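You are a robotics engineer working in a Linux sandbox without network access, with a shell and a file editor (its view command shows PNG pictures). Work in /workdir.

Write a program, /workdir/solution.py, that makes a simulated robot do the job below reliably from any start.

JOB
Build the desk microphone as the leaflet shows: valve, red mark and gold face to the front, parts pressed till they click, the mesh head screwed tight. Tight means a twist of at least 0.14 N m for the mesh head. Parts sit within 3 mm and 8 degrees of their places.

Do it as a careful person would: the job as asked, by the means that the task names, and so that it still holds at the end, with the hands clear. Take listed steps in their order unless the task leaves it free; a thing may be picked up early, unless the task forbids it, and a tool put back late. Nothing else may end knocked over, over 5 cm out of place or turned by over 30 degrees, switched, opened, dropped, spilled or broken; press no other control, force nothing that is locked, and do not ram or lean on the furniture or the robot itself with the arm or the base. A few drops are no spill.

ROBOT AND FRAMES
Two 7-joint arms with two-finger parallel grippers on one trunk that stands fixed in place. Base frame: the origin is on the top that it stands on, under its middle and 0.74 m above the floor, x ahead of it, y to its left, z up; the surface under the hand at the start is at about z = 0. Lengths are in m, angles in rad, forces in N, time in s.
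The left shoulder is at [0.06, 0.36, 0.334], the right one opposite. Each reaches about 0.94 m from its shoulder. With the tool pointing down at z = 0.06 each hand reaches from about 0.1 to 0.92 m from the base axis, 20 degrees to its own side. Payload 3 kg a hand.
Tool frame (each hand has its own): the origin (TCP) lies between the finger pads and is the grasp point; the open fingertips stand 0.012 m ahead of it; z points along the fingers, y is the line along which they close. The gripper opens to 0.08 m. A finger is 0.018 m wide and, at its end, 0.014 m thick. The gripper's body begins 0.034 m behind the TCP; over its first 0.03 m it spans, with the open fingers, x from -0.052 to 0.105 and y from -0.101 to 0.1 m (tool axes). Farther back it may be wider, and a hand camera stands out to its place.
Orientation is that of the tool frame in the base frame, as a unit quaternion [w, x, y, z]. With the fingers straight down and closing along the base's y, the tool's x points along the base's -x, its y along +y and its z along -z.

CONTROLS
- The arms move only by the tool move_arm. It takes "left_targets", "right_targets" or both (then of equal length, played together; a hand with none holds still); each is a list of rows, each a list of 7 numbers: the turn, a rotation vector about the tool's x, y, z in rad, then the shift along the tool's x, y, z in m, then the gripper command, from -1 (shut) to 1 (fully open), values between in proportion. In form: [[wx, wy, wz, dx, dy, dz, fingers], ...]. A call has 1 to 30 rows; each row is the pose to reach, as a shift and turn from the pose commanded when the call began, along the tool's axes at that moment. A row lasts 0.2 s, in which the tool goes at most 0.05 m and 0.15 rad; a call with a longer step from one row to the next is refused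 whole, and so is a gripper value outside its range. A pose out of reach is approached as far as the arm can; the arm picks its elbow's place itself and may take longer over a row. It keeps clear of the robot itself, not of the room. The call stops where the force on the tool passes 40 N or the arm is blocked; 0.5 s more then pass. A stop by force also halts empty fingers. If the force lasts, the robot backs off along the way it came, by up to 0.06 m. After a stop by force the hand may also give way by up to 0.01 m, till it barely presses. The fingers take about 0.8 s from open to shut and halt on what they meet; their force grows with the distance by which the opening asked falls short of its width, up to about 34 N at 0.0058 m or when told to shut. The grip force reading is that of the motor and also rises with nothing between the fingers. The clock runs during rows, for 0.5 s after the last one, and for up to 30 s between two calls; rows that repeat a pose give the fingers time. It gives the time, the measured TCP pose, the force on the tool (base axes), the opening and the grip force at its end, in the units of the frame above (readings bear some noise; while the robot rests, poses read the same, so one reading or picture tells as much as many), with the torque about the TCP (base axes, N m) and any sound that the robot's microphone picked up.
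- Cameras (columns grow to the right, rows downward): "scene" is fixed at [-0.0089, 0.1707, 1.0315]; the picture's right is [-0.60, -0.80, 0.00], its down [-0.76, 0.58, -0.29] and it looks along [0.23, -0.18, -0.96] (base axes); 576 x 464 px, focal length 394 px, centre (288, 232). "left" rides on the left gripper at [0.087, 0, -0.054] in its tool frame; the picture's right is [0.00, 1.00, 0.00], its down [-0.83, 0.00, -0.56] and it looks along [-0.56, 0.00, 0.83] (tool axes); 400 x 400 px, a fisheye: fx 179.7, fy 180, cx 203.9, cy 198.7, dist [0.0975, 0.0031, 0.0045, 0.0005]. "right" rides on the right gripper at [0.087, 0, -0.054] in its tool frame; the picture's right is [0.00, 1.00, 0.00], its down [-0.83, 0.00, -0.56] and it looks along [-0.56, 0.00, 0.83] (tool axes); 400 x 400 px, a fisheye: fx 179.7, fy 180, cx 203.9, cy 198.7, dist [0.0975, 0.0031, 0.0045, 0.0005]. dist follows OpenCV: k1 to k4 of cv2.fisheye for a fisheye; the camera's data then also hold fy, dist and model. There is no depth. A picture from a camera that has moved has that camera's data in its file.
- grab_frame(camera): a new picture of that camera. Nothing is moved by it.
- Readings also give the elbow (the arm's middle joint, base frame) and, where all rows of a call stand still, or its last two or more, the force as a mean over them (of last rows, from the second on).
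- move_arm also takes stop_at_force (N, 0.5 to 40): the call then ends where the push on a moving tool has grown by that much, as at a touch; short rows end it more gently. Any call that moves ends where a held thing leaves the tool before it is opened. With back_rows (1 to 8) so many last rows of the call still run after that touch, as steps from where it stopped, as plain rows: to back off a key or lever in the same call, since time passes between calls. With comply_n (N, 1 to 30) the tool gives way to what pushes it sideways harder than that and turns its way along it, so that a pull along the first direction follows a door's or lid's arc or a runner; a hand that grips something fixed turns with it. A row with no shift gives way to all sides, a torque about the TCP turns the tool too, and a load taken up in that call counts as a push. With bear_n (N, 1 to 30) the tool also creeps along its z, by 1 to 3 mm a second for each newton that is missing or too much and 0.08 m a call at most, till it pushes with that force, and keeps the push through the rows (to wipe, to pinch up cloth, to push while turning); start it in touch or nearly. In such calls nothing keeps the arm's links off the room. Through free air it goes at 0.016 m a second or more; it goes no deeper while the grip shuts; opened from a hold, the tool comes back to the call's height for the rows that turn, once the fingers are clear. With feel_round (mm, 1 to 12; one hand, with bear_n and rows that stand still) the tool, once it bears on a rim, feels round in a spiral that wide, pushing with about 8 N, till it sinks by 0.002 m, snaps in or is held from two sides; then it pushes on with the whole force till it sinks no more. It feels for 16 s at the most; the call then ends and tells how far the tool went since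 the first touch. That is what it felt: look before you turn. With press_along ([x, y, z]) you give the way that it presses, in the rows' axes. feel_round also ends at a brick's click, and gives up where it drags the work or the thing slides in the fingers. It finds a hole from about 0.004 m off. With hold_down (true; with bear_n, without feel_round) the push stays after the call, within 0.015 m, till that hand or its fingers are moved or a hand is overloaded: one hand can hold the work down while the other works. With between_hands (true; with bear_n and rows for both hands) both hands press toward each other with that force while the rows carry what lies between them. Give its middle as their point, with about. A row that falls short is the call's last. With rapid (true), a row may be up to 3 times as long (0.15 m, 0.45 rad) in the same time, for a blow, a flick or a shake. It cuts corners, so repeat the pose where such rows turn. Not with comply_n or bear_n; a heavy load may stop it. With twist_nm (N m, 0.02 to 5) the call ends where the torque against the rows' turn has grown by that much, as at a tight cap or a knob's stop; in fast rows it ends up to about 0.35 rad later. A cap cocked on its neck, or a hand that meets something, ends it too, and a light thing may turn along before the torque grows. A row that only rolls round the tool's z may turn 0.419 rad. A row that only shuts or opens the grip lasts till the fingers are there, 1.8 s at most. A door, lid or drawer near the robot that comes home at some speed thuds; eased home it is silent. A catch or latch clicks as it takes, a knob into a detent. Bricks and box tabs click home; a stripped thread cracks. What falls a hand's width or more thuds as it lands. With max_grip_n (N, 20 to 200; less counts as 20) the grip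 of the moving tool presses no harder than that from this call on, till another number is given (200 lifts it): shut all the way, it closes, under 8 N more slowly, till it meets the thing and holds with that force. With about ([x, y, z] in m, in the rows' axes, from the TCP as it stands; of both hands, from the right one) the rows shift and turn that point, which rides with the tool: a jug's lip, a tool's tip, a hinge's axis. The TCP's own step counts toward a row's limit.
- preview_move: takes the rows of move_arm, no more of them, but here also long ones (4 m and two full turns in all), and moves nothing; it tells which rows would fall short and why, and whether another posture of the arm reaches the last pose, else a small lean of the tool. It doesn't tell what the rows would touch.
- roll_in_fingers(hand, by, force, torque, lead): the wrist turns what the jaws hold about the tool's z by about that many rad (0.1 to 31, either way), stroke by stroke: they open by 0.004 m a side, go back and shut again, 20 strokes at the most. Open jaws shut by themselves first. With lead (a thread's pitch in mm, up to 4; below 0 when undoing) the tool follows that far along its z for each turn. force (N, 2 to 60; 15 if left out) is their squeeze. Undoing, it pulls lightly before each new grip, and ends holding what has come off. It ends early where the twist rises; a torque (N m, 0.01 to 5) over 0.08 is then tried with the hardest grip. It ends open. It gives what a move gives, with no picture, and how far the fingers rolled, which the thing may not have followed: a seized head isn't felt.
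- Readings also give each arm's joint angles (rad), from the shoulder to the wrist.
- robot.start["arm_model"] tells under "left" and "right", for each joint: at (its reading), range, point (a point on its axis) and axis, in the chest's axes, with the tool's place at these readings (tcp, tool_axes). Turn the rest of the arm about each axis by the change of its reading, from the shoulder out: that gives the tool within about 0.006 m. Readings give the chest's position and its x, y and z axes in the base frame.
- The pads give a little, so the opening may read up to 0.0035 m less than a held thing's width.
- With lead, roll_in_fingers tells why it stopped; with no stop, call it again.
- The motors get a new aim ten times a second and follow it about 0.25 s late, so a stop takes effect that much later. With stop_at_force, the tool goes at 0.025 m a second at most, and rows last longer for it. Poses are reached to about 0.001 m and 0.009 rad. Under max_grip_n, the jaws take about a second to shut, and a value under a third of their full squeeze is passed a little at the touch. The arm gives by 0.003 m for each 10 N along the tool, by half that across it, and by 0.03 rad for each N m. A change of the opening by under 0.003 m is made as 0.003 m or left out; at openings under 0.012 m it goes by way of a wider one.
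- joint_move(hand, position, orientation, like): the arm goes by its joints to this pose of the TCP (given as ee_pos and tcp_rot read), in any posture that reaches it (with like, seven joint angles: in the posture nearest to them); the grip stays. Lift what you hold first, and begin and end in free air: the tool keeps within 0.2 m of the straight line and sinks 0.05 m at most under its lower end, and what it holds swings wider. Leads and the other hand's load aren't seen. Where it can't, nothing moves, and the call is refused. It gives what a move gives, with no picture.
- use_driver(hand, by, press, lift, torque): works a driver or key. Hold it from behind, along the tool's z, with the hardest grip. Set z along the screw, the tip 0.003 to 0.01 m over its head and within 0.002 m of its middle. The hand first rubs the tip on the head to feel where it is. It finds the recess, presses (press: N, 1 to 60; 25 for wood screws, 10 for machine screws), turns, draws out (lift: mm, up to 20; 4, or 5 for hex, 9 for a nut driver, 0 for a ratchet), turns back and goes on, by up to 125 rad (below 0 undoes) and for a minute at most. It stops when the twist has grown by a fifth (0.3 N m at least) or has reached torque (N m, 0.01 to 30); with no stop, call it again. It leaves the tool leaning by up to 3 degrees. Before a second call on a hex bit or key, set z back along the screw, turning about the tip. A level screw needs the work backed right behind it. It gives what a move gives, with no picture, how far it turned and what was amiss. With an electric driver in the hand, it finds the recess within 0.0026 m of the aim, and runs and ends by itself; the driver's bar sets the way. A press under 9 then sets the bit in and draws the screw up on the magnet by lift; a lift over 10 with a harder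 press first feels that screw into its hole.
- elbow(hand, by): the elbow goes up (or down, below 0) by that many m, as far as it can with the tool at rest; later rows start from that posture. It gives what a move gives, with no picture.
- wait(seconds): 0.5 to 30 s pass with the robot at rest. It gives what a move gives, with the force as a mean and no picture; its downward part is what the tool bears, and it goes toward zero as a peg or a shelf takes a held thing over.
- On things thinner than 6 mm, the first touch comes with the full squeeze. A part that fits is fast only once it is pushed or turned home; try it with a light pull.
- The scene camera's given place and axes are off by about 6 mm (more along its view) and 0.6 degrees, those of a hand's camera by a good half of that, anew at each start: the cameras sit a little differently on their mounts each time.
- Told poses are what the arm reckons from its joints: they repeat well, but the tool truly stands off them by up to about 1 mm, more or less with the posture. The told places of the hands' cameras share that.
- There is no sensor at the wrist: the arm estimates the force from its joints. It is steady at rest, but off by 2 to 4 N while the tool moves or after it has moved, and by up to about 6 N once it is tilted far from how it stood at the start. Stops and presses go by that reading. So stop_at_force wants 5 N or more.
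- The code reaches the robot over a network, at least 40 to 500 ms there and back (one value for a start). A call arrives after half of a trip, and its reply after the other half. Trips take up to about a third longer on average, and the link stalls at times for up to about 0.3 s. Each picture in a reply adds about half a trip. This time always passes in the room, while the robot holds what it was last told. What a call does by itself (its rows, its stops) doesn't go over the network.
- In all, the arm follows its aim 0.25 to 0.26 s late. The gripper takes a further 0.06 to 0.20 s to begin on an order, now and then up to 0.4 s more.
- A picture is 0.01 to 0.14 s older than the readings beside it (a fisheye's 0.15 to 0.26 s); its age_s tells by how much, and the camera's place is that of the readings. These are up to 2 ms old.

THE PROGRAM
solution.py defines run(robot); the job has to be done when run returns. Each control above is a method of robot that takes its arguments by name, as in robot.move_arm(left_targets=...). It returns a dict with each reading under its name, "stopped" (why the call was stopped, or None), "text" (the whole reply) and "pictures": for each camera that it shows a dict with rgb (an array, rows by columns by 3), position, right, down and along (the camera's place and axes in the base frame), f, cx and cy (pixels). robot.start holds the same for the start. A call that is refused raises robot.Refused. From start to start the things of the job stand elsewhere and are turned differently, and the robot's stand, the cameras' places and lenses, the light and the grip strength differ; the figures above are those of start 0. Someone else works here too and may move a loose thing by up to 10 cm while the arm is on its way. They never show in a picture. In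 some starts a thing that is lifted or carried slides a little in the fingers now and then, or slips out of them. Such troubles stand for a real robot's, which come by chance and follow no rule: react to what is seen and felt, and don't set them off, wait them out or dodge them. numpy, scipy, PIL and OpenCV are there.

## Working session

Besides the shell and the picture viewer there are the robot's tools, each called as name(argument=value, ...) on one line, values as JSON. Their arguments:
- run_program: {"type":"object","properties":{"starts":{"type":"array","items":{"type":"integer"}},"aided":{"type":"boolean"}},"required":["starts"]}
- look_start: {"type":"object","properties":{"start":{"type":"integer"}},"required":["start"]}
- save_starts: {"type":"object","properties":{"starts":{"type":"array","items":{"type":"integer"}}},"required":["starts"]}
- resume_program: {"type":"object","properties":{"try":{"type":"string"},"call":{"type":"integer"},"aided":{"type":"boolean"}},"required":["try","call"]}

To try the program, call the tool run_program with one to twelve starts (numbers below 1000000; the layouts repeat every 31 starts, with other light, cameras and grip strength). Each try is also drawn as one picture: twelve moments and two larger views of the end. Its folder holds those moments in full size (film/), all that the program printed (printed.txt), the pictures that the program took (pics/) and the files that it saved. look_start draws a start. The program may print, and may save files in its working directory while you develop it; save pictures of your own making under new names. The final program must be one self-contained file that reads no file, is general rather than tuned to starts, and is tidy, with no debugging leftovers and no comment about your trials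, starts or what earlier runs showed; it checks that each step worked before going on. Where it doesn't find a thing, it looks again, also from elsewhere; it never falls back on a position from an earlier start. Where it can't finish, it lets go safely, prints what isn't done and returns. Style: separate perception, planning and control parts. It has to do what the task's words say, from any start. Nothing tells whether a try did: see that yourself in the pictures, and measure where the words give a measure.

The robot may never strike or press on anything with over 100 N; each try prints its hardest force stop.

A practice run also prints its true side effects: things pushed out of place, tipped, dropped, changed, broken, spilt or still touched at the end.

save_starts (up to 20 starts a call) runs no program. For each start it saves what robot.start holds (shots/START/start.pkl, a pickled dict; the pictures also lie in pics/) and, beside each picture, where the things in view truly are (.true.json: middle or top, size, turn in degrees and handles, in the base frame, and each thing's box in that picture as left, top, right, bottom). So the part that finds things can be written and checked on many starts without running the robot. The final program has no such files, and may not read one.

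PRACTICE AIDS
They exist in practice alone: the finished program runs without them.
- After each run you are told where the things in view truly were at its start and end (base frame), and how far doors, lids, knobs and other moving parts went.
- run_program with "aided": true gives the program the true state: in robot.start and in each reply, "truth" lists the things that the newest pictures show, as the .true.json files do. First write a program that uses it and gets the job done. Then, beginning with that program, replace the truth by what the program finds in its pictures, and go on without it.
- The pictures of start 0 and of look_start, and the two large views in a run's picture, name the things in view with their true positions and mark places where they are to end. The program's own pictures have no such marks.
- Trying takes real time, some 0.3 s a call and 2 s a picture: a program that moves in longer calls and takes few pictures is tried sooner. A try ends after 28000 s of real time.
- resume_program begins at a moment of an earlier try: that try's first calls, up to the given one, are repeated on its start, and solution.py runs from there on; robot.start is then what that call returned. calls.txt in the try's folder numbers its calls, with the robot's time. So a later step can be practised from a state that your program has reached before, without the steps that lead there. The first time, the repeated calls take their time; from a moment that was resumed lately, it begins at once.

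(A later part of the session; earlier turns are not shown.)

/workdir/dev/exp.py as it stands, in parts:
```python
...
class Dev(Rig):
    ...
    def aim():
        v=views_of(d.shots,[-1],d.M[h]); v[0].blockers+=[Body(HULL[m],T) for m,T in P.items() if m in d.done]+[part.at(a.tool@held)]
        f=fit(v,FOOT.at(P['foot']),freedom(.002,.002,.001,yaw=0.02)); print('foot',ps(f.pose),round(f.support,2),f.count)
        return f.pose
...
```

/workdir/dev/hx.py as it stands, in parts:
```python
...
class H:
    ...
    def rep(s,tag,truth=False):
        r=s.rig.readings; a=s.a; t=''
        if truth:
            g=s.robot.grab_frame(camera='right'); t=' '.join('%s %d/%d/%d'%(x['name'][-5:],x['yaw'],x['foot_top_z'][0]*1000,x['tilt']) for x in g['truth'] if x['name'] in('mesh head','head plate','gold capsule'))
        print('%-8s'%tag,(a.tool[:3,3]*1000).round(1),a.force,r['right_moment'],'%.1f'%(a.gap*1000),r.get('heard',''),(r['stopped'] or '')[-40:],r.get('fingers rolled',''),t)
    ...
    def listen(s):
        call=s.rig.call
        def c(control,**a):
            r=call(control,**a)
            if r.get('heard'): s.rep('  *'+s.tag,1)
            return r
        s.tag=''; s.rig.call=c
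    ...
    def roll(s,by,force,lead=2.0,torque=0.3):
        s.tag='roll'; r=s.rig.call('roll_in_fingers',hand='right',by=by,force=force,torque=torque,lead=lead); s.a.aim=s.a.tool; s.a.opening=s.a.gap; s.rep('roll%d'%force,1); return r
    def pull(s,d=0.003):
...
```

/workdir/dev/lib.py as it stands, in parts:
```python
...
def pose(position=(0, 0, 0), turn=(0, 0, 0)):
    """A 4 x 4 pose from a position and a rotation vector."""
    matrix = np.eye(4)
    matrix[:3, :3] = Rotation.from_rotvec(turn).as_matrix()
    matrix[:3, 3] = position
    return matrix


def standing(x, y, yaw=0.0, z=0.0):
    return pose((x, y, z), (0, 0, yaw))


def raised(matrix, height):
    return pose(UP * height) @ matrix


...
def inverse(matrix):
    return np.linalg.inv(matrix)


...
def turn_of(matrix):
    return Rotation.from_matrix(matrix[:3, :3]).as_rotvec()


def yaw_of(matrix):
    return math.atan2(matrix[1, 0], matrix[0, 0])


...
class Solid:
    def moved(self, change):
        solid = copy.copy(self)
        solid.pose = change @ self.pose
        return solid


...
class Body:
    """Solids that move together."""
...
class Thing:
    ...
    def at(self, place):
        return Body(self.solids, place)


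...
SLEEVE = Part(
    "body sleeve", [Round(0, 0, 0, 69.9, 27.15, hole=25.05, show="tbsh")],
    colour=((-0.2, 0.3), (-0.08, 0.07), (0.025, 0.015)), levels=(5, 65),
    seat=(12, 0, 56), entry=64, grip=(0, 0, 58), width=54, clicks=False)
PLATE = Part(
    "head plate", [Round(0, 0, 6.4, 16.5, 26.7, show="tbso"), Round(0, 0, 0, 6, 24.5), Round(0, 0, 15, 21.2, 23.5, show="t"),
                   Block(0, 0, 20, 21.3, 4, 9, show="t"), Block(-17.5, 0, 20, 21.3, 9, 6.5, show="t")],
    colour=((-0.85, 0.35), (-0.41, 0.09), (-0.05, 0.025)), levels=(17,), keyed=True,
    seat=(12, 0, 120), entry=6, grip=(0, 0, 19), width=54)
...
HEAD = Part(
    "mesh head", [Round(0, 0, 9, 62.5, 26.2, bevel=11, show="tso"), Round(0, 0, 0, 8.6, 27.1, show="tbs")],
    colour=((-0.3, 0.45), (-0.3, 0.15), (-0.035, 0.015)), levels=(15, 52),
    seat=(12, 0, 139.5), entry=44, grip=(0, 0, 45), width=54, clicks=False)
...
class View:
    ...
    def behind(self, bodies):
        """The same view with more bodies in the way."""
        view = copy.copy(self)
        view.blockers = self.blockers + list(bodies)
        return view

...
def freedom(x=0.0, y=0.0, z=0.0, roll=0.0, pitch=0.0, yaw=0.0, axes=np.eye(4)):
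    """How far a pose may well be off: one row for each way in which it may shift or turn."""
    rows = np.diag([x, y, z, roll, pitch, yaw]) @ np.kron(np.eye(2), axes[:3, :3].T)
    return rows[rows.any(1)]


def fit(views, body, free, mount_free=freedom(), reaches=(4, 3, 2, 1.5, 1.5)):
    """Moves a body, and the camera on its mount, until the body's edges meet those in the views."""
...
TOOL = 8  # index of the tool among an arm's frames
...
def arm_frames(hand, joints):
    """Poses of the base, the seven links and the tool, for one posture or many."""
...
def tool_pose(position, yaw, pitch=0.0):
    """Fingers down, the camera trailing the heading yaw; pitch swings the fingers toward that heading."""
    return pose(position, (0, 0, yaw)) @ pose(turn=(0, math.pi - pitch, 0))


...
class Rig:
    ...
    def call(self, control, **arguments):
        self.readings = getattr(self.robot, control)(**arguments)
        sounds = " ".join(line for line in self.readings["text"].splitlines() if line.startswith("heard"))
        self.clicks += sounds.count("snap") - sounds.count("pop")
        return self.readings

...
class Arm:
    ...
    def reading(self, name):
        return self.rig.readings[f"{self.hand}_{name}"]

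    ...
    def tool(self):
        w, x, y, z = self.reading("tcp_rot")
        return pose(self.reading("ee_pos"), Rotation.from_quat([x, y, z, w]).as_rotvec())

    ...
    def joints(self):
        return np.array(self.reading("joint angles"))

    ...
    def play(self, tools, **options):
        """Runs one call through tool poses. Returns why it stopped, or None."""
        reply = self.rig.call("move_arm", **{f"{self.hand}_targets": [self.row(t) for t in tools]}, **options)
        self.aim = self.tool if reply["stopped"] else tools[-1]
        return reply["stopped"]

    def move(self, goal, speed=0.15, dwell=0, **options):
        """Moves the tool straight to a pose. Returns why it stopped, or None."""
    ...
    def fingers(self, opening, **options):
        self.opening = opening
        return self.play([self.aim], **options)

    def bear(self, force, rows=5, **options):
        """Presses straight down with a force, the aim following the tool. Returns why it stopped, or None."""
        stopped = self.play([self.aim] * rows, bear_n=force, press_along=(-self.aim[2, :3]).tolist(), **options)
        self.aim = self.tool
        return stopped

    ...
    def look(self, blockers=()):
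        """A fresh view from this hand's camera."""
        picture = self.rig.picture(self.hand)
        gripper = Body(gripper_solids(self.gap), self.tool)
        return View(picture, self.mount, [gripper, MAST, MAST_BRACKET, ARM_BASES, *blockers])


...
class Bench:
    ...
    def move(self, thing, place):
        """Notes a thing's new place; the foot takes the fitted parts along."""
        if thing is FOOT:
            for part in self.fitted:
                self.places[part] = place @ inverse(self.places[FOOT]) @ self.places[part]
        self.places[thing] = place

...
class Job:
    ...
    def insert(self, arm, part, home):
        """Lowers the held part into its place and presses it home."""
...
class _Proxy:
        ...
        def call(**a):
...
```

```bash
cd /workdir && grep -n "calibrated" runs/016_start33/log.txt | cut -c1-220; sed -n '/----- head plate/,$p' runs/016_start33/log.txt | cut -c1-200; cat runs/028*/solution.py; cat dev/rec.py; cat dev/look.py
```

```text
2: 23    0 calibrated left [0.4 2.5 3.4] [-0.2  0.3 -0.1] foot [232.2 -61.8   0. ] [  0.    0.  -21.8] 0.98 5
3: 41    0 calibrated right [0.2 1.2 1.5] [-0.5 -0.4 -0.1] foot [232.  -62.7   0. ] [  0.    0.  -22.2] 0.95 5
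220    0 ----- head plate
220    0 plan head plate left cost 3.74 pitch 10 [ 1.1  0.8  0.2  1.6 -0.4  0.7  1. ] [-0.3 -0.2  1.6  2.6  0.4  0.4  0.3] slack 5 5
227    0    check head plate [ 252.7 -339.5    0. ] [  0.    0.  -17.7] 0.81 103
231    0    check head plate [ 252.7 -339.5    0. ] [  0.    0.  -20.5] 0.65 147
231    0 at grip [-0.3 -0.4 -0.5] [-0.4  0.1 -2.8]
232  340 gripped gap 52.5 35.60 [-0.2  0.4  0.3] [ 3.8  0.  20.6] [ -18.  -169.2    1.7]
238    0    load [0.2 1.4 0.3] [ 0.2  0.9 -0. ] 0.58 129
238    0    check foot [232.2 -61.9   0. ] [  0.    0.  -21.8] 0.94 73
241    0    load [0.5 1.1 0.2] [ 0.1  0.4 -0. ] 0.55 129
241    0    check foot [232.  -61.8   0. ] [  0.    0.  -21.8] 0.90 74
242  352 before [ 0.3 -0.   0.2] [-0.1 -0.  -0.1]
243  355    ~ move_arm stop: stopped in row 8 (left hand): the force on the tool changed by as much as was asked; the c
243  355 touch 1.1 [-0.6 -1.5  1.5] [-0.426 -0.868]
244  356 bear 11 1.0 [-2.  -1.4  7.9] [-0.226 -0.868]
245  358 bear 15 0.9 [-0.4 -0.9 11.3] [-0.326 -1.168]
246  360 bear 18 0.8 [-1.4 -1.3 17.6] [-0.326 -1.068]
247  361    ~ move_arm heard: snap
247  361 bear 21 -0.1 [-3.3 -0.1 21.8] [-0.626 -0.768]
251    0 after [-0.   0.1 -0.1] [-0.   0.  -0.4] 0.80 101
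251    0 ----- gold capsule
251    0 plan gold capsule left cost 2.90 pitch 20 [ 1.   0.8  0.2  1.7 -0.   0.4 -0.4] [ 0.1 -0.2  1.   2.6  0.9  0.6 -1.5] slack 4 17
256    0    racked [ 315.6 -329.6   12. ] [-0.  -0.  -0.3] 0.62 50
260    0    racked [ 315.8 -329.    12. ] [-0.  -0.1 -0.3] 0.77 60
260    0 at grip [-0.9  0.1  0.2] [-0.  -0.1 -0.3]
261  378 gripped gap 11.6 34.50 [-0.4 -0.3  1. ] [14.8  0.1 37.7] [-116.  -116.6   20.7]
266    0    load [ 0.3  0.2 -0.4] [-0.  0. -0.] 0.65 46
266    0    check foot [231.9 -62.1   0. ] [  0.    0.  -21.9] 0.92 66
269    0    load [0.2 0.7 0.4] [-0.2  0.  -0. ] 0.60 52
269    0    check foot [232. -62.   0.] [  0.    0.  -21.8] 0.91 69
270  388 before [-0.5  0.4 -0.2] [ 0.1  0.2 -0. ]
271  390    ~ move_arm stop: stopped in row 9 (left hand): the force on the tool changed by as much as was asked; the c
271  390 touch 1.5 [ 0.  -0.6  0.5] [ 0.751 -0.332]
272  392 bear 11 1.3 [-2.2  1.7 10. ] [ 0.751 -0.432]
273  394 bear 15 1.2 [-1.8 -0.1 15.3] [ 0.751 -0.332]
274  395 bear 18 1.2 [-1.6  0.1 16. ] [ 0.751 -0.332]
275  397    ~ move_arm heard: snap
275  397 bear 21 0.1 [-0.8  2.3 21.6] [0.151 0.168]
279    0 after [ 0.3 -0.2 -0.1] [ 0.   0.  -1.1] 0.80 66
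279    0 ----- mesh head
279    0 plan mesh head right cost 1.73 pitch -10 [1.4 0.3 0.  2.4 0.  0.7 0.1] [ 1.  -0.4  0.   2.7  0.   1.1  0.1] slack 5 21
286    0    check mesh head [143.5 102.    0. ] [0. 0. 0.] 0.69 95
290    0    check mesh head [143.8 101.9   0. ] [0. 0. 0.] 0.73 138
290    0 at grip [-0.1  0.1  0.3] [-0.  -0.   0.1]
291  420 gripped gap 52.5 35.00 [-0.6  0.6  1.9] [-7.9  0.  45.4] [-104.5  136.4   -9.1]
296    0    load [-0.  -0.2  0. ] [-0.2  0.  -0. ] 0.77 132
299    0    load [0.  0.1 0.2] [-0.2  0.   0. ] 0.75 132
300  429 before [0.1 0.2 0.4] [-0.1  0.1  0.1]
302  435    ~ move_arm heard: pop stop: stopped in row 7 (right hand): the force on the tool changed by as much as was asked; the 
302  435 touch 0.2 [-0.4 -0.1  3. ] [0.096 0.399]
303  437 bear 11 0.2 [-0.8  0.6  7.8] [0.096 0.299]
304  438 bear 15 0.2 [-2.2 -1.7 13.4] [0.196 0.399]
305  440 bear 18 0.2 [-0.3 -3.3 17.8] [-0.004  0.599]
306  442 bear 21 0.2 [ 0.1 -1.8 19.6] [-0.004  0.499]
307  443 bear 24 0.1 [-0.1 -3.7 25. ] [-0.004  0.599]
308  445 bear 27 0.1 [-0.3 -1.6 26.7] [0.096 0.499]
308  445 GAVE UP the mesh head does not click
308  445 real 453 s, cpu 23 s
import sys; sys.path.insert(0,'/workdir/dev')
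from hx import *
def run(robot):
    h=H(robot); a=h.a; h.listen(); h.place(); h.upright(); rig=h.rig
    for k in range(14):
        h.roll(0.1 if k<2 else 0.2 if k<8 else 0.8,2)
        if rig.clicks<0: a.fingers(0.066); rig.call('wait',seconds=.5)
        if rig.clicks<0: break
    if rig.clicks>=0:
        for k in range(4):
            h.roll(4,5)
            if rig.clicks<0: break
"loads a recorded run"
from look import *
class Rec:
    def __init__(s,run):
        s.R=pickle.load(open(f'/workdir/runs/{run}/rec.pkl','rb')); s.calls=s.R['calls']; s.notes=s.R['notes']
    def reply(s,i): return s.calls[i-1]['reply']
    def tool(s,i,h):
        r=s.reply(i) if h+'_ee_pos' in s.reply(i) else s.reply(i-1); w,x,y,z=r[h+'_tcp_rot']; return pose(r[h+'_ee_pos'],Rotation.from_quat([x,y,z,w]).as_rotvec())
    def gap(s,i,h): return (s.reply(i) if h+'_ee_pos' in s.reply(i) else s.reply(i-1))[h+'_finger_gap']
    def view(s,i,mount=None):
        h=s.calls[i-1]['args']['camera']; p=dict(s.reply(i)['pictures'][h]); p['rgb']=cv2.imdecode(p['rgb'],1)
        if mount is None: mount=next((n['mount'] for n in s.notes if n.get('hand')==h and 'mount' in n),np.eye(4))
        return View(p,mount,[Body(gripper_solids(s.gap(i,h)),s.tool(i,h)),MAST,MAST_BRACKET,ARM_BASES])
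    def find(s,kind,part=None): return [n for n in s.notes if n['kind']==kind and (part is None or n.get('part')==part)]
from exp import *
import cam as C
def virt(v,target,half,n=420,up=UP,bodies=(),g=0.7,ticks=True):
    "perspective view from the camera toward target; plane through target, scale in mm"
    target=np.array(target,float); d=unit(target-v.eye); L=length(target-v.eye); r=unit(np.cross(d,up)); dn=np.cross(d,r); s=2*half/n
    j,i=np.meshgrid(np.arange(n)-(n-1)/2,np.arange(n)-(n-1)/2)
    im=sample(v.rgb,v.project(target+j[...,None]*r*s+i[...,None]*dn*s),cv2.INTER_CUBIC); im=np.clip(np.maximum(im,0)**g*265,0,255).astype(np.uint8)
    for b in bodies:
        P=carried(b.pose,v.outline(b,2.5)[0]) if isinstance(b,Body) else np.atleast_2d(b)
        q=P-v.eye; q=q*(L/(q@d))[:,None]; uv=np.stack([q@r,q@dn],1)/s+(n-1)/2
        for p in uv: cv2.circle(im,tuple((p*16).astype(int)),16,(255,0,0),-1,cv2.LINE_AA,4)
    return im
def ortho(v,o,ex,ey,w,h,k=8,g=0.7):
    "picture warped on a plane; o origin (m), ex, ey unit axes, w=(lo,hi), h=(lo,hi) in mm; ey up"
    X,Y=np.meshgrid(np.arange(w[0]*k,w[1]*k)/k,np.arange(h[1]*k,h[0]*k,-1)/k)
    im=sample(v.rgb,v.project(np.array(o)+X[...,None]*np.array(ex)*MM+Y[...,None]*np.array(ey)*MM),cv2.INTER_CUBIC); im=np.clip(np.maximum(im,0)**g*265,0,255).astype(np.uint8)
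    for x in range(-(-w[0]//5)*5,w[1],5):
        u=int((x-w[0])*k); cv2.line(im,(u,0),(u,8),(255,0,0),1); cv2.putText(im,str(x),(u-8,20),0,0.36,(255,0,0),1)
        for y in range(-(-h[0]//5)*5,h[1],5): cv2.circle(im,(u,int((h[1]-y)*k)),1,(255,0,0),-1)
    for y in range(-(-h[0]//5)*5,h[1],5):
        u=int((h[1]-y)*k); cv2.line(im,(0,u),(8,u),(255,0,0),1); cv2.putText(im,str(y),(10,u+4),0,0.36,(255,0,0),1)
    return im
def side(v,T,w,h,k=8,g=0.7):
    "vertical plane through the axis of pose T, facing the camera"
    ex=unit(np.cross(T[:3,3]-v.eye,T[:3,2])); return ortho(v,T[:3,3],ex,T[:3,2],w,h,k,g)
def row(ims):
    H=max(i.shape[0] for i in ims); return np.hstack([np.pad(i,((0,H-i.shape[0]),(0,4),(0,0))) for i in ims])
def col(ims):
    W=max(i.shape[1] for i in ims); return np.vstack([np.pad(i,((0,4),(0,W-i.shape[1]),(0,0))) for i in ims])
def show(im): C.save('/workdir/dev/m.png',im)
def run_views(run,cal,T):
    S=pickle.load(open(f'/workdir/runs/{run}/shots.pkl','rb')); M={}
    for h,idx in cal.items(): M[h]=calibrate(S,idx,T).mount
    return S,[views_of(S,[i],M.get(s['hand'],np.eye(4)))[0] for i,s in enumerate(S)],M
```

```bash
cd /workdir && cat >> dev/hx.py <<'EOF'
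    def where(s,tag):
        a=s.a; a.mount=pose((0.2e-3,1.2e-3,1.5e-3),np.radians([-0.5,-0.4,-0.1])); v=a.look(); ax=np.array([0.2431,-0.0671])
        hd=HEAD.at(standing(*ax,0,s.hz)); sl=SLEEVE.at(standing(*ax,0,0.056)); pl=PLATE.at(standing(*ax,-0.4,0.120))
        f=fit([v],hd,freedom(.002,.002,.002)); 
        g=fit([v.behind([HEAD.at(f.pose)])],Body(sl.solids+[x.moved(inverse(sl.pose)@pl.pose) for x in pl.solids[:1]],sl.pose),freedom(.002,.002))
        t=' '.join('%s %d/%s/%d'%(x['name'][-5:],x['yaw'],x['foot_top_z'][0]*1000,x['tilt']) for x in s.robot.grab_frame(camera='right')['truth'] if x['name'] in('mesh head','head plate'))
        print('%-8s'%tag,'head',(f.pose[:3,3]*1000).round(1),'%.2f'%f.support,'body',(g.pose[:2,3]*1000).round(1),'%.2f/%d'%(g.support,g.count),'tool',(a.tool[:3,3]*1000).round(1),t)
    hz=0.1397
    def drop(s,dx,dy,dz=0.002):
        a=s.a; s.tag='drop'; T=a.aim.copy(); T[:3,3]=(0.2428+dx,-0.0666+dy,s.z0+dz); a.move(raised(T,0.003),0.02); a.move(T,0.01); s.rep('over'); a.fingers(0.066); s.rep('dropped')
EOF
cat > solution.py <<'EOF'
import sys; sys.path.insert(0,'/workdir/dev')
from hx import *
def run(robot):
    h=H(robot); a=h.a; h.listen(); rig=h.rig
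    h.drop(0.001,0); h.where('dropped')
    T=tool_pose((0.2431,-0.0668,0.176),yaw_of(a.tool)+math.pi); a.move(T,0.02); h.where('upright')
    for k in range(4):
        h.roll(0.4,2,1.5,0.22); h.where('r')
        if rig.clicks<0: return
    for k in range(4):
        r=h.roll(6,8,1.5,0.22)
        if rig.clicks<0 or r['stopped']: break
    h.hz=0.135; h.where('end')
EOF
```

```text
(no output)
```

resume_program(try="016_start33", call=300, aided=true)

```text
start 33: the program ran to its end; ended at 526 s after 38 calls; force stops 0; side effects: vm basket is still touched; picture: runs/031_start33/film.png
truly, at the start (base frame, m): microphone foot middle [0.232, -0.063, 0.025], turned -112.0 degrees; damper ring middle [0.224, 0.118, 0.005], turned -101.0 degrees; green amplifier board middle [0.32, -0.21, 0.036], turned -90.0 degrees; body sleeve middle [0.341, 0.292, 0.035], turned -88.0 degrees; transformer can middle [0.291, 0.108, 0.016], turned -114.0 degrees; microphone frame middle [0.178, -0.22, 0.041], turned -95.0 degrees; glass valve middle [0.315, -0.275, 0.038], turned -90.0 degrees; head plate middle [0.253, -0.341, 0.011], turned -113.0 degrees; gold capsule middle [0.315, -0.33, 0.037], turned -90.0 degrees; mesh head middle [0.143, 0.101, 0.032], turned -73.0 degrees; cream knob middle [0.338, 0.09, 0.009], turned -83.0 degrees; cream knob middle [0.176, 0.263, 0.009], turned -79.0 degrees; pop screen middle [0.315, -0.405, 0.091], turned -90.0 degrees; microphone leaflet middle [0.5, -0.018, 0.133], turned -100.0 degrees
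truly, at the end (base frame, m): microphone foot middle [0.232, -0.063, 0.025], turned -112.0 degrees; damper ring middle [0.243, -0.067, 0.033], turned -108.0 degrees; body sleeve middle [0.243, -0.068, 0.091], turned -95.0 degrees; transformer can middle [0.287, -0.027, 0.045], turned -107.0 degrees; microphone frame middle [0.243, -0.067, 0.079], turned -112.0 degrees; head plate middle [0.243, -0.067, 0.131], turned -113.0 degrees; gold capsule middle [0.243, -0.067, 0.158], turned -112.0 degrees; mesh head middle [0.243, -0.067, 0.168], turned -49.0 degrees; cream knob middle [0.338, 0.09, 0.009], turned -83.0 degrees; cream knob middle [0.176, 0.263, 0.009], turned -79.0 degrees; pop screen middle [0.315, -0.405, 0.091], turned -90.0 degrees; microphone leaflet middle [0.5, -0.018, 0.133], turned -100.0 degrees
over     [244.4 -66.3 187.8] [ 0.4 -1.1  0.9] [0.07, 0.02, -0.16] 52.1    
dropped  [244.2 -66.4 187.6] [ 0.3 -1.2  1.2] [0.04, 0.01, -0.13] 66.3    
dropped  head [243.2 -66.7 140.1] 0.80 body [243.6 -67.2] 0.86/83 tool [244.2 -66.4 187.6] plate -113/120.0/0  head -94/140.0/0
upright  head [243.3 -66.7 140.2] 0.78 body [243.6 -67.2] 0.79/99 tool [243.5 -66.5 176. ] plate -113/120.0/0  head -94/140.0/0
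roll2    [243.8 -66.8 175.8] [-0.8 -0.1  1.3] [-0.14, 0.0, -0.13] 66.7   0.401 plate -113/120/0 psule -112/133/0  head -117/140/0
r        head [243.4 -66.8 139.6] 0.69 body [243.7 -67.3] 0.83/100 tool [243.8 -66.8 175.8] plate -113/120.0/0  head -117/140.0/0
roll2    [243.4 -67.  175.7] [-0.6 -0.2  3.4] [-0.06, -0.01, -0.21] 66.7   0.401 plate -113/120/0 psule -112/133/0  head -140/140/0
r        head [243.4 -67.1 139.9] 0.76 body [243.6 -67.4] 0.78/99 tool [243.4 -67.  175.7] plate -113/120.0/0  head -140/140.0/0
roll2    [243.4 -67.1 175.5] [ 1.8 -1.8  1.9] [0.21, 0.13, -0.13] 66.7   0.401 plate -113/120/0 psule -112/133/0  head -163/140/0
r        head [243.6 -67.2 139.8] 0.76 body [243.8 -67.5] 0.85/99 tool [243.4 -67.1 175.5] plate -113/120.0/0  head -163/140.0/0
roll2    [243.5 -67.1 175.6] [-0.6 -1.4  1.6] [0.12, -0.13, -0.12] 66.7   0.401 plate -113/120/0 psule -112/133/0  head 174/139/0
r        head [243.6 -66.9 139.7] 0.80 body [243.8 -67. ] 0.86/98 tool [243.5 -67.1 175.6] plate -113/120.0/0  head 174/139.0/0
roll8    [243.1 -67.  174.1] [ 0.2 -1.   1.7] [0.15, 0.06, -0.11] 66.3   6.004 plate -113/120/0 psule -112/133/0  head -169/138/0
  *roll  [242.8 -67.1 173.2] [ 0.5 -0.5  2.5] [-0.14, 0.07, -0.07] 52.5 pop as come off its thread and is still held 4.189 plate -113/120/0 psule -112/133/0  head -49/137/0
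roll8    [242.8 -67.1 173.2] [ 0.5 -0.5  2.5] [-0.14, 0.07, -0.07] 52.5 pop as come off its thread and is still held 4.189 plate -113/120/0 psule -112/133/0  head -49/137/0
end      head [242.5 -67.2 137.2] 0.74 body [243.4 -67.5] 0.85/101 tool [242.8 -67.1 173.2] plate -113/120.0/0  head -49/137.0/0
```

```bash
cd /workdir && cut -c1-220 runs/012_start9/printed.txt | head -40; tail -5 runs/031_start33/calls.txt | cut -c1-300; ls runs/031_start33 runs/031_start33/pics | head -30
```

```text
foot [248.05 -82.48   0.22] [ 0.    0.   -1.39] 1.0 72
at             t 418.0 pos [260.3 -82.7 181.7] F [0.6 0.7 0.4] M [-0.09, 0.04, 0.02] gap 70.4 grip 0.1 []
call 316
roll           t 437.7 pos [259.7 -82.7 180.4] F [-0.6  1.3  0.4] M [-0.11, -0.09, -0.11] gap 66.6 grip 0.1 ['fingers rolled: 6.004', 'strokes: 3']
time: 437.7
left_ee_pos: [0.2597, -0.0827, 0.1804]
left_tcp_rot: [0.003, 0.929, -0.37, 0.001]
left_wrist_force: [-0.6, 1.3, 0.4]
left_mean force: [-0.55, 1.26, 0.32]
left_moment: [-0.11, -0.09, -0.11]
left_finger_gap: 0.0666
left_finger_force: 0.1
left_joint angles: [-0.911, -0.122, 2.068, 2.438, 0.183, 0.648, -2.887]
left_elbow: [0.07, 0.2542, 0.643]
right_ee_pos: [0.5144, -0.4124, 0.6633]
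right_tcp_rot: [0.09, -0.005, 0.991, 0.098]
right_wrist_force: [-0.7, -0.1, -0.9]
right_mean force: [-0.68, -0.08, -0.68]
right_moment: [0.17, 0.01, 0.08]
right_finger_gap: 0.0646
right_finger_force: 0.0
right_joint angles: [0.543, -0.335, -0.564, 1.548, 0.021, 1.7, -0.017]
right_elbow: [0.0502, -0.417, 0.6549]
chest position: [0.0001, -0.0, 0.3342]
chest axes: [[1.0, 0.0, 0.0], [0.0, 1.0, 0.0], [0.0, 0.0, 1.0]]
fingers rolled: 6.004
strokes: 3
[-0.911 -0.122  2.068  2.438  0.183  0.648 -2.887] {'stopped': None, 'time': 437.7, 'fingers rolled': 6.004, 'strokes': 3, 'truth': [{'name': 'microphone foot', 'centre': [0.248, -0.081, 0.025], 'size': [0.152, 0.125, 0.
roll           t 465.7 pos [259.5 -82.4 178.4] F [ 1.   1.2 -0.4] M [-0.13, -0.03, -0.03] gap 66.6 grip 0.1 ['fingers rolled: 6.004', 'strokes: 3']
time: 465.7
left_ee_pos: [0.2595, -0.0824, 0.1784]
left_tcp_rot: [0.001, 0.972, -0.236, 0.002]
left_wrist_force: [1.0, 1.2, -0.4]
left_mean force: [0.98, 1.19, -0.29]
left_moment: [-0.13, -0.03, -0.03]
left_finger_gap: 0.0666
left_finger_force: 0.1
left_joint angles: [-0.855, -0.145, 2.016, 2.44, 0.215, 0.646, -2.623]
left_elbow: [0.0628, 0.25, 0.642]
right_ee_pos: [0.5144, -0.4124, 0.6633]
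334 523.8 s grab_frame
335 524.0 s grab_frame
336 525.2 s wait
337 525.4 s grab_frame
338 525.7 s grab_frame
runs/031_start33:
calls.txt
film
film.png
pics
printed.txt
solution.py

runs/031_start33/pics:
348_right.json
348_right.png
349_right.json
349_right.png
352_right.json
352_right.png
353_right.json
353_right.png
355_right.json
355_right.png
357_right.json
357_right.png
358_right.json
358_right.png
361_right.json
361_right.png
363_right.json
363_right.png
364_right.json
364_right.png
366_right.json
```

```bash
cd /workdir && grep -n "roll" runs/031_start33/calls.txt | tail -3; cat > solution.py <<'EOF'
import sys; sys.path.insert(0,'/workdir/dev')
from hx import *
def run(robot):
    h=H(robot); a=h.a; h.listen(); rig=h.rig; h.tag='go'
    for k in range(5):
        r=rig.call('roll_in_fingers',hand='right',by=4,force=2,lead=1.5); a.aim=a.tool; a.opening=a.gap; h.rep('roll',1); print('    ',r['strokes'],r['stopped'],r['time'],a.joints)
        if rig.clicks<0 or r['stopped']: break
    h.tag='twist'
    T=tool_pose((0.2432,-0.067,0.174),yaw_of(a.tool)+math.pi); a.move(T@pose(turn=(0,0,-0.1)),0.02);a.move(T,0.02); h.rep('pre',1)
    a.fingers(0.0535); h.rep('grip %.1f'%a.reading('finger_force'),1)
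    for k in range(10):
        a.move(a.aim@pose(turn=(0,0,0.04)),dwell=2); h.rep('tw%d'%k,1)
        if rig.clicks<0: break
    a.fingers(0.066); h.rep('open',1)
EOF
```

```text
326:326 469.0 s roll_in_fingers
331:331 499.0 s roll_in_fingers
333:333 523.6 s roll_in_fingers
```

resume_program(try="031_start33", call=331, aided=true)

```text
start 33: the program ran to its end; ended at 572 s after 35 calls; force stops 0; side effects: none; picture: runs/032_start33/film.png
truly, at the start (base frame, m): microphone foot middle [0.232, -0.063, 0.025], turned -112.0 degrees; damper ring middle [0.224, 0.118, 0.005], turned -101.0 degrees; green amplifier board middle [0.32, -0.21, 0.036], turned -90.0 degrees; body sleeve middle [0.341, 0.292, 0.035], turned -88.0 degrees; transformer can middle [0.291, 0.108, 0.016], turned -114.0 degrees; microphone frame middle [0.178, -0.22, 0.041], turned -95.0 degrees; glass valve middle [0.315, -0.275, 0.038], turned -90.0 degrees; head plate middle [0.253, -0.341, 0.011], turned -113.0 degrees; gold capsule middle [0.315, -0.33, 0.037], turned -90.0 degrees; mesh head middle [0.143, 0.101, 0.032], turned -73.0 degrees; cream knob middle [0.338, 0.09, 0.009], turned -83.0 degrees; cream knob middle [0.176, 0.263, 0.009], turned -79.0 degrees; pop screen middle [0.315, -0.405, 0.091], turned -90.0 degrees; microphone leaflet middle [0.5, -0.018, 0.133], turned -100.0 degrees
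truly, at the end (base frame, m): microphone foot middle [0.232, -0.063, 0.025], turned -112.0 degrees; damper ring middle [0.243, -0.068, 0.033], turned -108.0 degrees; body sleeve middle [0.243, -0.068, 0.091], turned -95.0 degrees; transformer can middle [0.287, -0.027, 0.045], turned -107.0 degrees; microphone frame middle [0.243, -0.067, 0.079], turned -112.0 degrees; head plate middle [0.243, -0.068, 0.131], turned -112.0 degrees; gold capsule middle [0.243, -0.068, 0.158], turned -110.0 degrees; mesh head middle [0.243, -0.068, 0.167], turned -16.0 degrees; cream knob middle [0.338, 0.09, 0.009], turned -83.0 degrees; cream knob middle [0.176, 0.263, 0.009], turned -79.0 degrees; pop screen middle [0.315, -0.405, 0.091], turned -90.0 degrees; microphone leaflet middle [0.5, -0.018, 0.133], turned -100.0 degrees
 3.997 plate -113/120/0 psule -112/133/0  head -38/137/0
     2 None 516.8 [ 0.269 -0.433  0.86   2.862  0.553  0.646  1.855]
roll     [243.1 -67.3 172.3] [ 0.4 -0.1  2.7] [-0.17, 0.14, -0.09] 66.7   3.997 plate -113/120/0 psule -112/133/0  head 93/136/0
     3 None 544.6 [ 0.672 -0.332  0.393  2.89   0.232  0.562 -0.204]
  *go    [243.2 -67.5 171.8] [-0.4  0.7  1.1] [-0.29, 0.16, -0.12] 52.5 pop as come off its thread and is still held 1.431 plate -112/120/0 psule -111/133/0  head 12/136/0
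roll     [243.2 -67.5 171.8] [-0.4  0.7  1.1] [-0.29, 0.16, -0.12] 52.5 pop as come off its thread and is still held 1.431 plate -112/120/0 psule -111/133/0  head 12/136/0
     2 it has come off its thread and is still held 551.0 [ 0.435 -0.372  0.668  2.876  0.398  0.599  1.11 ]
  *twist [242.9 -67.6 173.8] [-1.5 -0.8  2.7] [-0.25, 0.16, -0.18] 53.5 snap   plate -112/120/0 psule -110/133/0  head 12/136/0
pre      [242.7 -67.6 173.7] [ 1.8 -0.5  1.4] [-0.12, 0.31, -0.25] 53.5    plate -112/120/0 psule -110/133/0  head 7/136/0
grip 3.0 [242.7 -67.6 173.7] [ 1.3 -0.2  1.6] [-0.13, 0.31, -0.26] 53.5    plate -112/120/0 psule -110/133/0  head 7/136/0
tw0      [242.8 -67.5 173.6] [0.8 0.4 1.6] [-0.18, 0.21, -0.24] 53.5    plate -112/120/0 psule -110/133/0  head 5/136/0
tw1      [242.8 -67.5 173.6] [-0.5 -0.2  1.6] [0.01, 0.16, -0.06] 53.1    plate -112/120/0 psule -110/133/0  head 3/136/0
tw2      [242.8 -67.4 173.6] [-1.3 -4.3  2.7] [0.04, 0.13, 0.0] 53.1    plate -112/120/0 psule -110/133/0  head 0/136/0
tw3      [242.7 -67.4 173.8] [-0.3 -2.3  0.9] [0.2, 0.21, 0.0] 53.1    plate -112/120/0 psule -110/133/0  head -2/136/0
tw4      [242.7 -67.4 173.8] [ 0.3 -1.8  0.8] [0.23, 0.21, -0.04] 53.1    plate -112/120/0 psule -110/133/0  head -4/136/0
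tw5      [242.7 -67.4 173.8] [ 0.4 -0.3  1.9] [-0.07, 0.32, -0.04] 53.1    plate -112/120/0 psule -110/133/0  head -6/136/0
tw6      [242.8 -67.4 173.8] [-1.1 -0.4  2.2] [-0.07, 0.13, -0.09] 53.1    plate -112/120/0 psule -110/133/0  head -9/136/0
tw7      [242.8 -67.4 173.8] [-0.4 -0.4  1.7] [-0.11, 0.06, -0.17] 53.1    plate -112/120/0 psule -110/133/0  head -11/136/0
tw8      [242.8 -67.3 173.8] [ 0.2 -2.   1.9] [0.04, 0.1, -0.19] 53.1    plate -112/120/0 psule -110/133/0  head -13/136/0
tw9      [242.8 -67.3 173.8] [-0.7 -2.3  1.6] [0.13, 0.02, -0.27] 53.1    plate -112/120/0 psule -110/133/0  head -16/136/0
open     [242.8 -67.3 173.7] [-0.7 -2.5  1.4] [0.15, 0.03, -0.27] 66.3    plate -112/120/0 psule -110/133/0  head -16/136/0
```

```bash
cd /workdir && cat > solution.py <<'EOF'
import sys; sys.path.insert(0,'/workdir/dev')
from hx import *
def run(robot):
    h=H(robot); a=h.a; h.listen(); rig=h.rig; h.tag='go'; a.opening=0.066
    T=tool_pose((0.2432,-0.0672,0.174),yaw_of(a.tool)+math.pi); a.move(T,0.02); h.rep('pre',1)
    a.fingers(0,max_grip_n=200); h.rep('grip %.1f'%a.reading('finger_force'),1)
    down=dict(press_along=[0,0,1])
    for d in (0.001,0.002,0.003,0.004):
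        for sgn in (1,-1):
            h.tag='b%g'%(d*sgn*1000)
            a.bear(15,5,hold_down=True); base=a.tool.copy(); base[:2,3]=T[:2,3]
            a.play([pose((sgn*d*k/4,0,0))@base for k in (1,2,3,4,4,4)],bear_n=15,hold_down=True,**down); h.rep(h.tag); a.aim=a.tool
            base=a.tool.copy(); base[:2,3]=T[:2,3]
            a.play([base]*3,bear_n=15,hold_down=True,**down); h.rep('back'); a.aim=a.tool
            if rig.clicks<0: break
        if rig.clicks<0: break
    a.fingers(0.066); h.rep('open',1)
EOF
```

```text
(no output)
```

resume_program(try="031_start33", call=331, aided=true)

```text
start 33: the program ran to its end; ended at 518 s after 17 calls; force stops 0; side effects: none; picture: runs/033_start33/film.png
truly, at the start (base frame, m): microphone foot middle [0.232, -0.063, 0.025], turned -112.0 degrees; damper ring middle [0.224, 0.118, 0.005], turned -101.0 degrees; green amplifier board middle [0.32, -0.21, 0.036], turned -90.0 degrees; body sleeve middle [0.341, 0.292, 0.035], turned -88.0 degrees; transformer can middle [0.291, 0.108, 0.016], turned -114.0 degrees; microphone frame middle [0.178, -0.22, 0.041], turned -95.0 degrees; glass valve middle [0.315, -0.275, 0.038], turned -90.0 degrees; head plate middle [0.253, -0.341, 0.011], turned -113.0 degrees; gold capsule middle [0.315, -0.33, 0.037], turned -90.0 degrees; mesh head middle [0.143, 0.101, 0.032], turned -73.0 degrees; cream knob middle [0.338, 0.09, 0.009], turned -83.0 degrees; cream knob middle [0.176, 0.263, 0.009], turned -79.0 degrees; pop screen middle [0.315, -0.405, 0.091], turned -90.0 degrees; microphone leaflet middle [0.5, -0.018, 0.133], turned -100.0 degrees
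truly, at the end (base frame, m): microphone foot middle [0.232, -0.063, 0.025], turned -112.0 degrees; damper ring middle [0.243, -0.067, 0.033], turned -108.0 degrees; body sleeve middle [0.244, -0.068, 0.091], turned -95.0 degrees; transformer can middle [0.287, -0.027, 0.045], turned -107.0 degrees; microphone frame middle [0.243, -0.067, 0.079], turned -112.0 degrees; head plate middle [0.244, -0.067, 0.131], turned -113.0 degrees; mesh head middle [0.244, -0.067, 0.169], turned -168.0 degrees; cream knob middle [0.338, 0.09, 0.009], turned -83.0 degrees; cream knob middle [0.176, 0.263, 0.009], turned -79.0 degrees; pop screen middle [0.315, -0.405, 0.091], turned -90.0 degrees; microphone leaflet middle [0.5, -0.018, 0.133], turned -100.0 degrees
pre      [243.1 -67.3 174.1] [ 0.6 -0.9  1.7] [0.14, 0.1, -0.11] 66.3    plate -113/120/0  head -169/138/0
grip 35.0 [243.1 -67.3 174.1] [ 0.4 -0.9  1.7] [0.13, 0.1, -0.12] 52.1    plate -113/120/0  head -169/138/0
b1       [243.3 -67.2 174. ] [-6.2 -4.4 14. ] [0.05, 0.17, -0.12] 52.1    
back     [243.3 -67.2 174. ] [-6.  -4.6 14.2] [0.06, 0.17, -0.11] 52.1    
b-1      [243.2 -67.2 174. ] [-2.2 -4.9 13.4] [0.01, 0.14, -0.11] 52.1    
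back     [243.2 -67.2 174. ] [-2.3 -5.1 13.5] [0.01, 0.13, -0.12] 52.1    
  *b2    [243.6 -67.  174.2] [-6.4 -4.7 16.5] [0.01, 0.18, -0.07] 52.1 pop   plate -113/120/0  head -169/138/0
b2       [243.6 -67.  174.2] [-6.4 -4.7 16.5] [0.01, 0.18, -0.07] 52.1 pop   
back     [243.8 -66.8 174.2] [-2.4 -4.2 13.8] [-0.01, 0.14, -0.06] 52.1    
  *b2    [244.8 -67.2 169.3] [0.8 0.  0.9] [0.09, 0.11, -0.16] 66.3 snap   plate -113/120/0  head -168/138/0
open     [244.8 -67.2 169.3] [0.8 0.  0.9] [0.09, 0.11, -0.16] 66.3 snap   plate -113/120/0  head -168/138/0
```

```bash
cd /workdir && cat >> dev/hx.py <<'EOF'
    def spin(s,by):
        a=s.a; T=a.aim@pose(turn=(0,0,by)); q=a.joints.copy(); q[6]+=by*s.sign
        x,y,z,w=Rotation.from_matrix(T[:3,:3]).as_quat().tolist(); t=s.rig.readings['time']
        r=s.rig.call('joint_move',hand='right',position=T[:3,3].tolist(),orientation=[w,x,y,z],like=q.tolist()); a.aim=T; s.dt=r['time']-t
    sign=1
EOF
cat > solution.py <<'EOF'
import sys; sys.path.insert(0,'/workdir/dev')
from hx import *
def run(robot):
    h=H(robot); a=h.a; h.listen(); rig=h.rig; h.tag='go'; a.opening=0.066; h.hz=0.138
    T=tool_pose((0.2432,-0.0672,0.174),yaw_of(a.tool)+math.pi); a.move(T,0.02); h.rep('pre',1)
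    q=a.joints.copy(); q2=q.copy(); q2[6]+=0.1; h.sign=np.sign(turn_of(inverse(arm_frames('right',q)[TOOL])@arm_frames('right',q2)[TOOL])[2]); print(h.sign,q)
    lo=-3.3 if h.sign>0 else 1.8
    h.spin((lo-a.joints[6])*h.sign); print(a.joints,h.dt); h.where('start')
    for k in range(3):
        h.spin(math.pi/2); print(a.joints,h.dt); h.where('q')
    for k in range(3):
        a.fingers(0.062); h.spin((lo-a.joints[6])*h.sign); a.fingers(0.0535); h.rep('grip %.1f'%a.reading('finger_force'))
        for j in range(2):
            h.spin(2.4); h.rep('spun %.1f'%a.reading('finger_force'),1)
            if rig.clicks<0: break
        if rig.clicks<0: break
        a.fingers(0.062); a.move(raised(a.aim,-0.001),0.02)
    a.fingers(0.066); h.rep('open',1)
EOF
```

```text
(no output)
```

resume_program(try="031_start33", call=331, aided=true)

```text
start 33: the program ran to its end; ended at 584 s after 47 calls; force stops 0; side effects: none; picture: runs/034_start33/film.png
truly, at the start (base frame, m): microphone foot middle [0.232, -0.063, 0.025], turned -112.0 degrees; damper ring middle [0.224, 0.118, 0.005], turned -101.0 degrees; green amplifier board middle [0.32, -0.21, 0.036], turned -90.0 degrees; body sleeve middle [0.341, 0.292, 0.035], turned -88.0 degrees; transformer can middle [0.291, 0.108, 0.016], turned -114.0 degrees; microphone frame middle [0.178, -0.22, 0.041], turned -95.0 degrees; glass valve middle [0.315, -0.275, 0.038], turned -90.0 degrees; head plate middle [0.253, -0.341, 0.011], turned -113.0 degrees; gold capsule middle [0.315, -0.33, 0.037], turned -90.0 degrees; mesh head middle [0.143, 0.101, 0.032], turned -73.0 degrees; cream knob middle [0.338, 0.09, 0.009], turned -83.0 degrees; cream knob middle [0.176, 0.263, 0.009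], turned -79.0 degrees; pop screen middle [0.315, -0.405, 0.091], turned -90.0 degrees; microphone leaflet middle [0.5, -0.018, 0.133], turned -100.0 degrees
truly, at the end (base frame, m): microphone foot middle [0.232, -0.063, 0.025], turned -112.0 degrees; damper ring middle [0.243, -0.068, 0.033], turned -108.0 degrees; body sleeve middle [0.243, -0.068, 0.091], turned -95.0 degrees; transformer can middle [0.287, -0.027, 0.045], turned -107.0 degrees; microphone frame middle [0.243, -0.067, 0.079], turned -112.0 degrees; head plate middle [0.243, -0.067, 0.131], turned -113.0 degrees; mesh head middle [0.243, -0.067, 0.169], turned 57.0 degrees; cream knob middle [0.338, 0.09, 0.009], turned -83.0 degrees; cream knob middle [0.176, 0.263, 0.009], turned -79.0 degrees; pop screen middle [0.315, -0.405, 0.091], turned -90.0 degrees; microphone leaflet middle [0.5, -0.018, 0.133], turned -100.0 degrees
pre      [243.1 -67.3 174.1] [ 0.3 -0.9  1.7] [0.14, 0.08, -0.1] 66.3    plate -113/120/0  head -169/138/0
1.0 [ 0.389 -0.394  0.721  2.871  0.452  0.618  1.084]
[ 0.435 -0.375  0.663  2.871  0.405  0.613 -3.269] 6.900000000000034
start    head [243.7 -67.6 138.3] 0.82 body [243.7 -67.6] 0.80/100 tool [243.4 -67.2 173.7] plate -113/120.0/0  head -169/138.0/0
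[ 0.464 -0.368  0.63   2.873  0.382  0.609 -1.681] 3.5
q        head [243.2 -67.8 139. ] 0.77 body [243.4 -67.4] 0.80/101 tool [243.2 -67.4 173.6] plate -113/120.0/0  head -169/138.0/0
[ 0.469 -0.37   0.627  2.876  0.38   0.602 -0.11 ] 3.6000000000000227
q        head [243.3 -66.8 138.1] 0.82 body [243.6 -67.5] 0.80/101 tool [242.8 -67.5 173.2] plate -113/120.0/0  head -169/138.0/0
[ 0.452 -0.375  0.648  2.875  0.396  0.607  1.449] 3.6000000000000227
q        head [243.6 -67.1 138.3] 0.77 body [243.6 -67.3] 0.88/100 tool [243.  -67.5 173.5] plate -113/120.0/0  head -169/138.0/0
grip 0.2 [243.2 -67.4 173.4] [-0.5  0.5  2.5] [-0.04, 0.16, -0.11] 53.5    
spun 0.0 [243.2 -67.3 173.4] [ 0.6 -0.8  2.8] [-0.06, -0.01, -0.18] 53.5    plate -113/120/0  head 155/138/0
spun 0.9 [243.  -67.1 173.5] [-0.8 -0.9  1.6] [-0.04, -0.08, -0.09] 53.5    plate -113/120/0  head 112/138/0
grip 0.1 [243.3 -67.  172.9] [-0.2 -1.9  1.3] [0.17, 0.01, -0.21] 53.5    
spun 0.2 [243.6 -67.8 172.5] [-1.9 -1.7  1.3] [0.05, -0.01, -0.19] 53.5    plate -113/120/0  head 100/138/0
spun 0.0 [243.4 -67.6 172.4] [0.1 0.  2.3] [-0.15, 0.16, -0.19] 53.5    plate -113/120/0  head 83/138/0
grip 0.0 [243.  -67.1 171.3] [ 0.6 -1.7  1. ] [0.26, 0.12, -0.19] 53.5    
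spun 0.0 [243.2 -67.4 171.5] [1.5 2.1 3.2] [-0.37, 0.16, -0.07] 53.5    plate -113/120/0  head 71/138/0
spun 0.1 [243.  -67.1 171.7] [ 0.5 -1.8  2.2] [0.02, -0.01, -0.08] 53.5    plate -113/120/0  head 57/137/0
open     [243.  -67.3 170.5] [ 0.5 -1.7  1.3] [0.03, 0.0, -0.12] 65.7    plate -113/120/0  head 57/137/0
```

```bash
cd /workdir && cat > solution.py <<'EOF'
import sys; sys.path.insert(0,'/workdir/dev')
from hx import *
def run(robot):
    h=H(robot); a=h.a; h.listen(); rig=h.rig; h.tag='go'; a.opening=0.066; h.hz=0.138
    T=tool_pose((0.2432,-0.0672,0.174),yaw_of(a.tool)+math.pi); a.move(T,0.02)
    lo=-3.3
    for k in range(3):
        a.fingers(0.062); h.spin((lo-a.joints[6])*h.sign); a.fingers(0.0527); h.rep('grip %.1f'%a.reading('finger_force'))
        for j in range(2):
            h.spin(2.5); h.rep('spun %.1f'%a.reading('finger_force'),1)
            if rig.clicks<0: break
        if rig.clicks<0: break
        a.fingers(0.062); a.move(raised(a.aim,-0.001),0.02)
    a.fingers(0.062); h.spin((lo-a.joints[6])*h.sign)
    for g in (0.0527,0.0522,0.0516,0.051):
        if rig.clicks<0: break
        a.fingers(g); h.rep('grip %.1f'%a.reading('finger_force'))
        for j in range(3):
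            h.spin(0.35); h.rep('spun %.1f'%a.reading('finger_force'),1)
            if rig.clicks<0: break
        a.fingers(0.062)
    a.fingers(0.066); h.rep('open',1)
EOF
```

```text
(no output)
```

resume_program(try="031_start33", call=331, aided=true)

```text
start 33: the program ran to its end; ended at 600 s after 64 calls; force stops 0; side effects: none; picture: runs/035_start33/film.png
truly, at the start (base frame, m): microphone foot middle [0.232, -0.063, 0.025], turned -112.0 degrees; damper ring middle [0.224, 0.118, 0.005], turned -101.0 degrees; green amplifier board middle [0.32, -0.21, 0.036], turned -90.0 degrees; body sleeve middle [0.341, 0.292, 0.035], turned -88.0 degrees; transformer can middle [0.291, 0.108, 0.016], turned -114.0 degrees; microphone frame middle [0.178, -0.22, 0.041], turned -95.0 degrees; glass valve middle [0.315, -0.275, 0.038], turned -90.0 degrees; head plate middle [0.253, -0.341, 0.011], turned -113.0 degrees; gold capsule middle [0.315, -0.33, 0.037], turned -90.0 degrees; mesh head middle [0.143, 0.101, 0.032], turned -73.0 degrees; cream knob middle [0.338, 0.09, 0.009], turned -83.0 degrees; cream knob middle [0.176, 0.263, 0.009], turned -79.0 degrees; pop screen middle [0.315, -0.405, 0.091], turned -90.0 degrees; microphone leaflet middle [0.5, -0.018, 0.133], turned -100.0 degrees
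truly, at the end (base frame, m): microphone foot middle [0.232, -0.063, 0.025], turned -112.0 degrees; damper ring middle [0.243, -0.068, 0.033], turned -108.0 degrees; body sleeve middle [0.244, -0.068, 0.091], turned -95.0 degrees; transformer can middle [0.287, -0.027, 0.045], turned -107.0 degrees; microphone frame middle [0.243, -0.067, 0.079], turned -112.0 degrees; head plate middle [0.243, -0.067, 0.131], turned -113.0 degrees; mesh head middle [0.243, -0.067, 0.167], turned -94.0 degrees; cream knob middle [0.338, 0.09, 0.009], turned -83.0 degrees; cream knob middle [0.176, 0.263, 0.009], turned -79.0 degrees; pop screen middle [0.315, -0.405, 0.091], turned -90.0 degrees; microphone leaflet middle [0.5, -0.018, 0.133], turned -100.0 degrees
4 -67.5 173.5] [-0.1 -0.4  1.3] [-0.08, 0.02, -0.1] 53.1    plate -113/120/0  head 55/137/0
spun 2.1 [243.2 -67.  173.5] [0.  0.3 1.5] [-0.02, 0.03, -0.25] 53.1    plate -113/120/0  head -88/137/0
grip 3.9 [243.2 -67.1 172.6] [ 0.3 -1.2  1. ] [0.03, 0.09, -0.12] 53.5    
spun 3.8 [243.1 -67.5 172.3] [-0.5 -1.9  0.6] [0.2, 0.05, -0.09] 53.5    plate -113/120/0  head 129/136/0
spun 4.1 [243.  -67.  172.3] [ 0.6 -0.1  2.2] [-0.05, 0.06, -0.07] 53.5    plate -113/120/0  head -13/136/0
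grip 3.1 [243.5 -67.2 171.7] [-1.5 -1.5  2.2] [0.09, -0.21, -0.03] 53.5    
spun 0.6 [243.4 -67.7 171.6] [0.  1.2 1.7] [-0.12, 0.07, -0.15] 52.8  e commanded pose is now the measured one  plate -113/120/0  head -88/135/0
spun 2.3 [243.6 -67.9 172. ] [ 0.8 -2.1 -0.4] [0.09, 0.12, -0.03] 53.1    plate -113/120/0  head -94/135/0
grip 2.6 [243.4 -67.1 170.6] [ 0.1 -1.1  1.5] [0.2, 0.08, -0.23] 52.8    
spun 1.2 [243.3 -67.2 170.8] [-0.2  0.4  3.2] [-0.06, 0.07, -0.02] 52.5    plate -113/120/0  head -94/135/0
spun 2.3 [243.4 -67.2 170.9] [-0.1  0.6  1.5] [-0.11, -0.03, -0.07] 52.8    plate -113/120/0  head -94/135/0
spun 3.5 [243.2 -67.2 171. ] [0.3 2.  1.7] [-0.41, 0.09, -0.14] 53.1    plate -113/120/0  head -94/135/0
grip 3.5 [243.1 -67.2 170.9] [0.8 2.2 1.4] [-0.4, 0.07, -0.14] 53.1    
spun 4.3 [243.1 -67.2 171. ] [ 0.2 -0.1  1.3] [-0.02, -0.07, -0.05] 53.5    plate -113/120/0  head -94/135/0
spun 4.7 [243.1 -67.2 171. ] [-2.3  0.1  2.5] [-0.11, -0.05, -0.17] 53.5    plate -113/120/0  head -94/135/0
spun 4.0 [243.1 -67.2 171.2] [-1.  -0.6  1. ] [-0.06, 0.03, -0.06] 53.5    plate -113/120/0  head -94/135/0
grip 7.0 [243.1 -67.2 171.1] [-0.5 -0.8  0.9] [-0.03, 0.05, -0.1] 53.5    
spun 7.0 [243.1 -66.8 171.1] [-0.6  0.4  4.3] [-0.18, 0.11, 0.0] 53.5    plate -113/120/0  head -94/135/0
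spun 6.2 [243.1 -67.2 171.1] [ 1.4 -0.1  3.3] [0.14, -0.02, 0.06] 53.1    plate -113/120/0  head -94/135/0
spun 4.9 [243.4 -67.  170.9] [ 0.3 -1.2  3.5] [0.03, 0.17, -0.16] 52.8    plate -113/120/0  head -94/135/0
grip 6.7 [243.1 -67.3 170.7] [ 0.  -0.7  1. ] [0.04, 0.16, -0.23] 52.8    
spun 8.4 [243.4 -67.3 170.9] [0.2 0.  2.4] [-0.12, 0.1, -0.06] 52.5    plate -113/120/0  head -94/135/0
spun 8.3 [243.6 -67.4 171.1] [0.2 0.7 2. ] [-0.17, 0.02, -0.06] 52.8    plate -113/120/0  head -94/135/0
spun 10.4 [243.5 -67.4 171.3] [ 0.5 -0.5  2.5] [-0.02, 0.1, 0.05] 53.1    plate -113/120/0  head -95/135/0
open     [243.5 -67.5 171.2] [ 0.4 -0.5  2. ] [0.0, 0.16, -0.05] 66.0    plate -113/120/0  head -94/135/0
```

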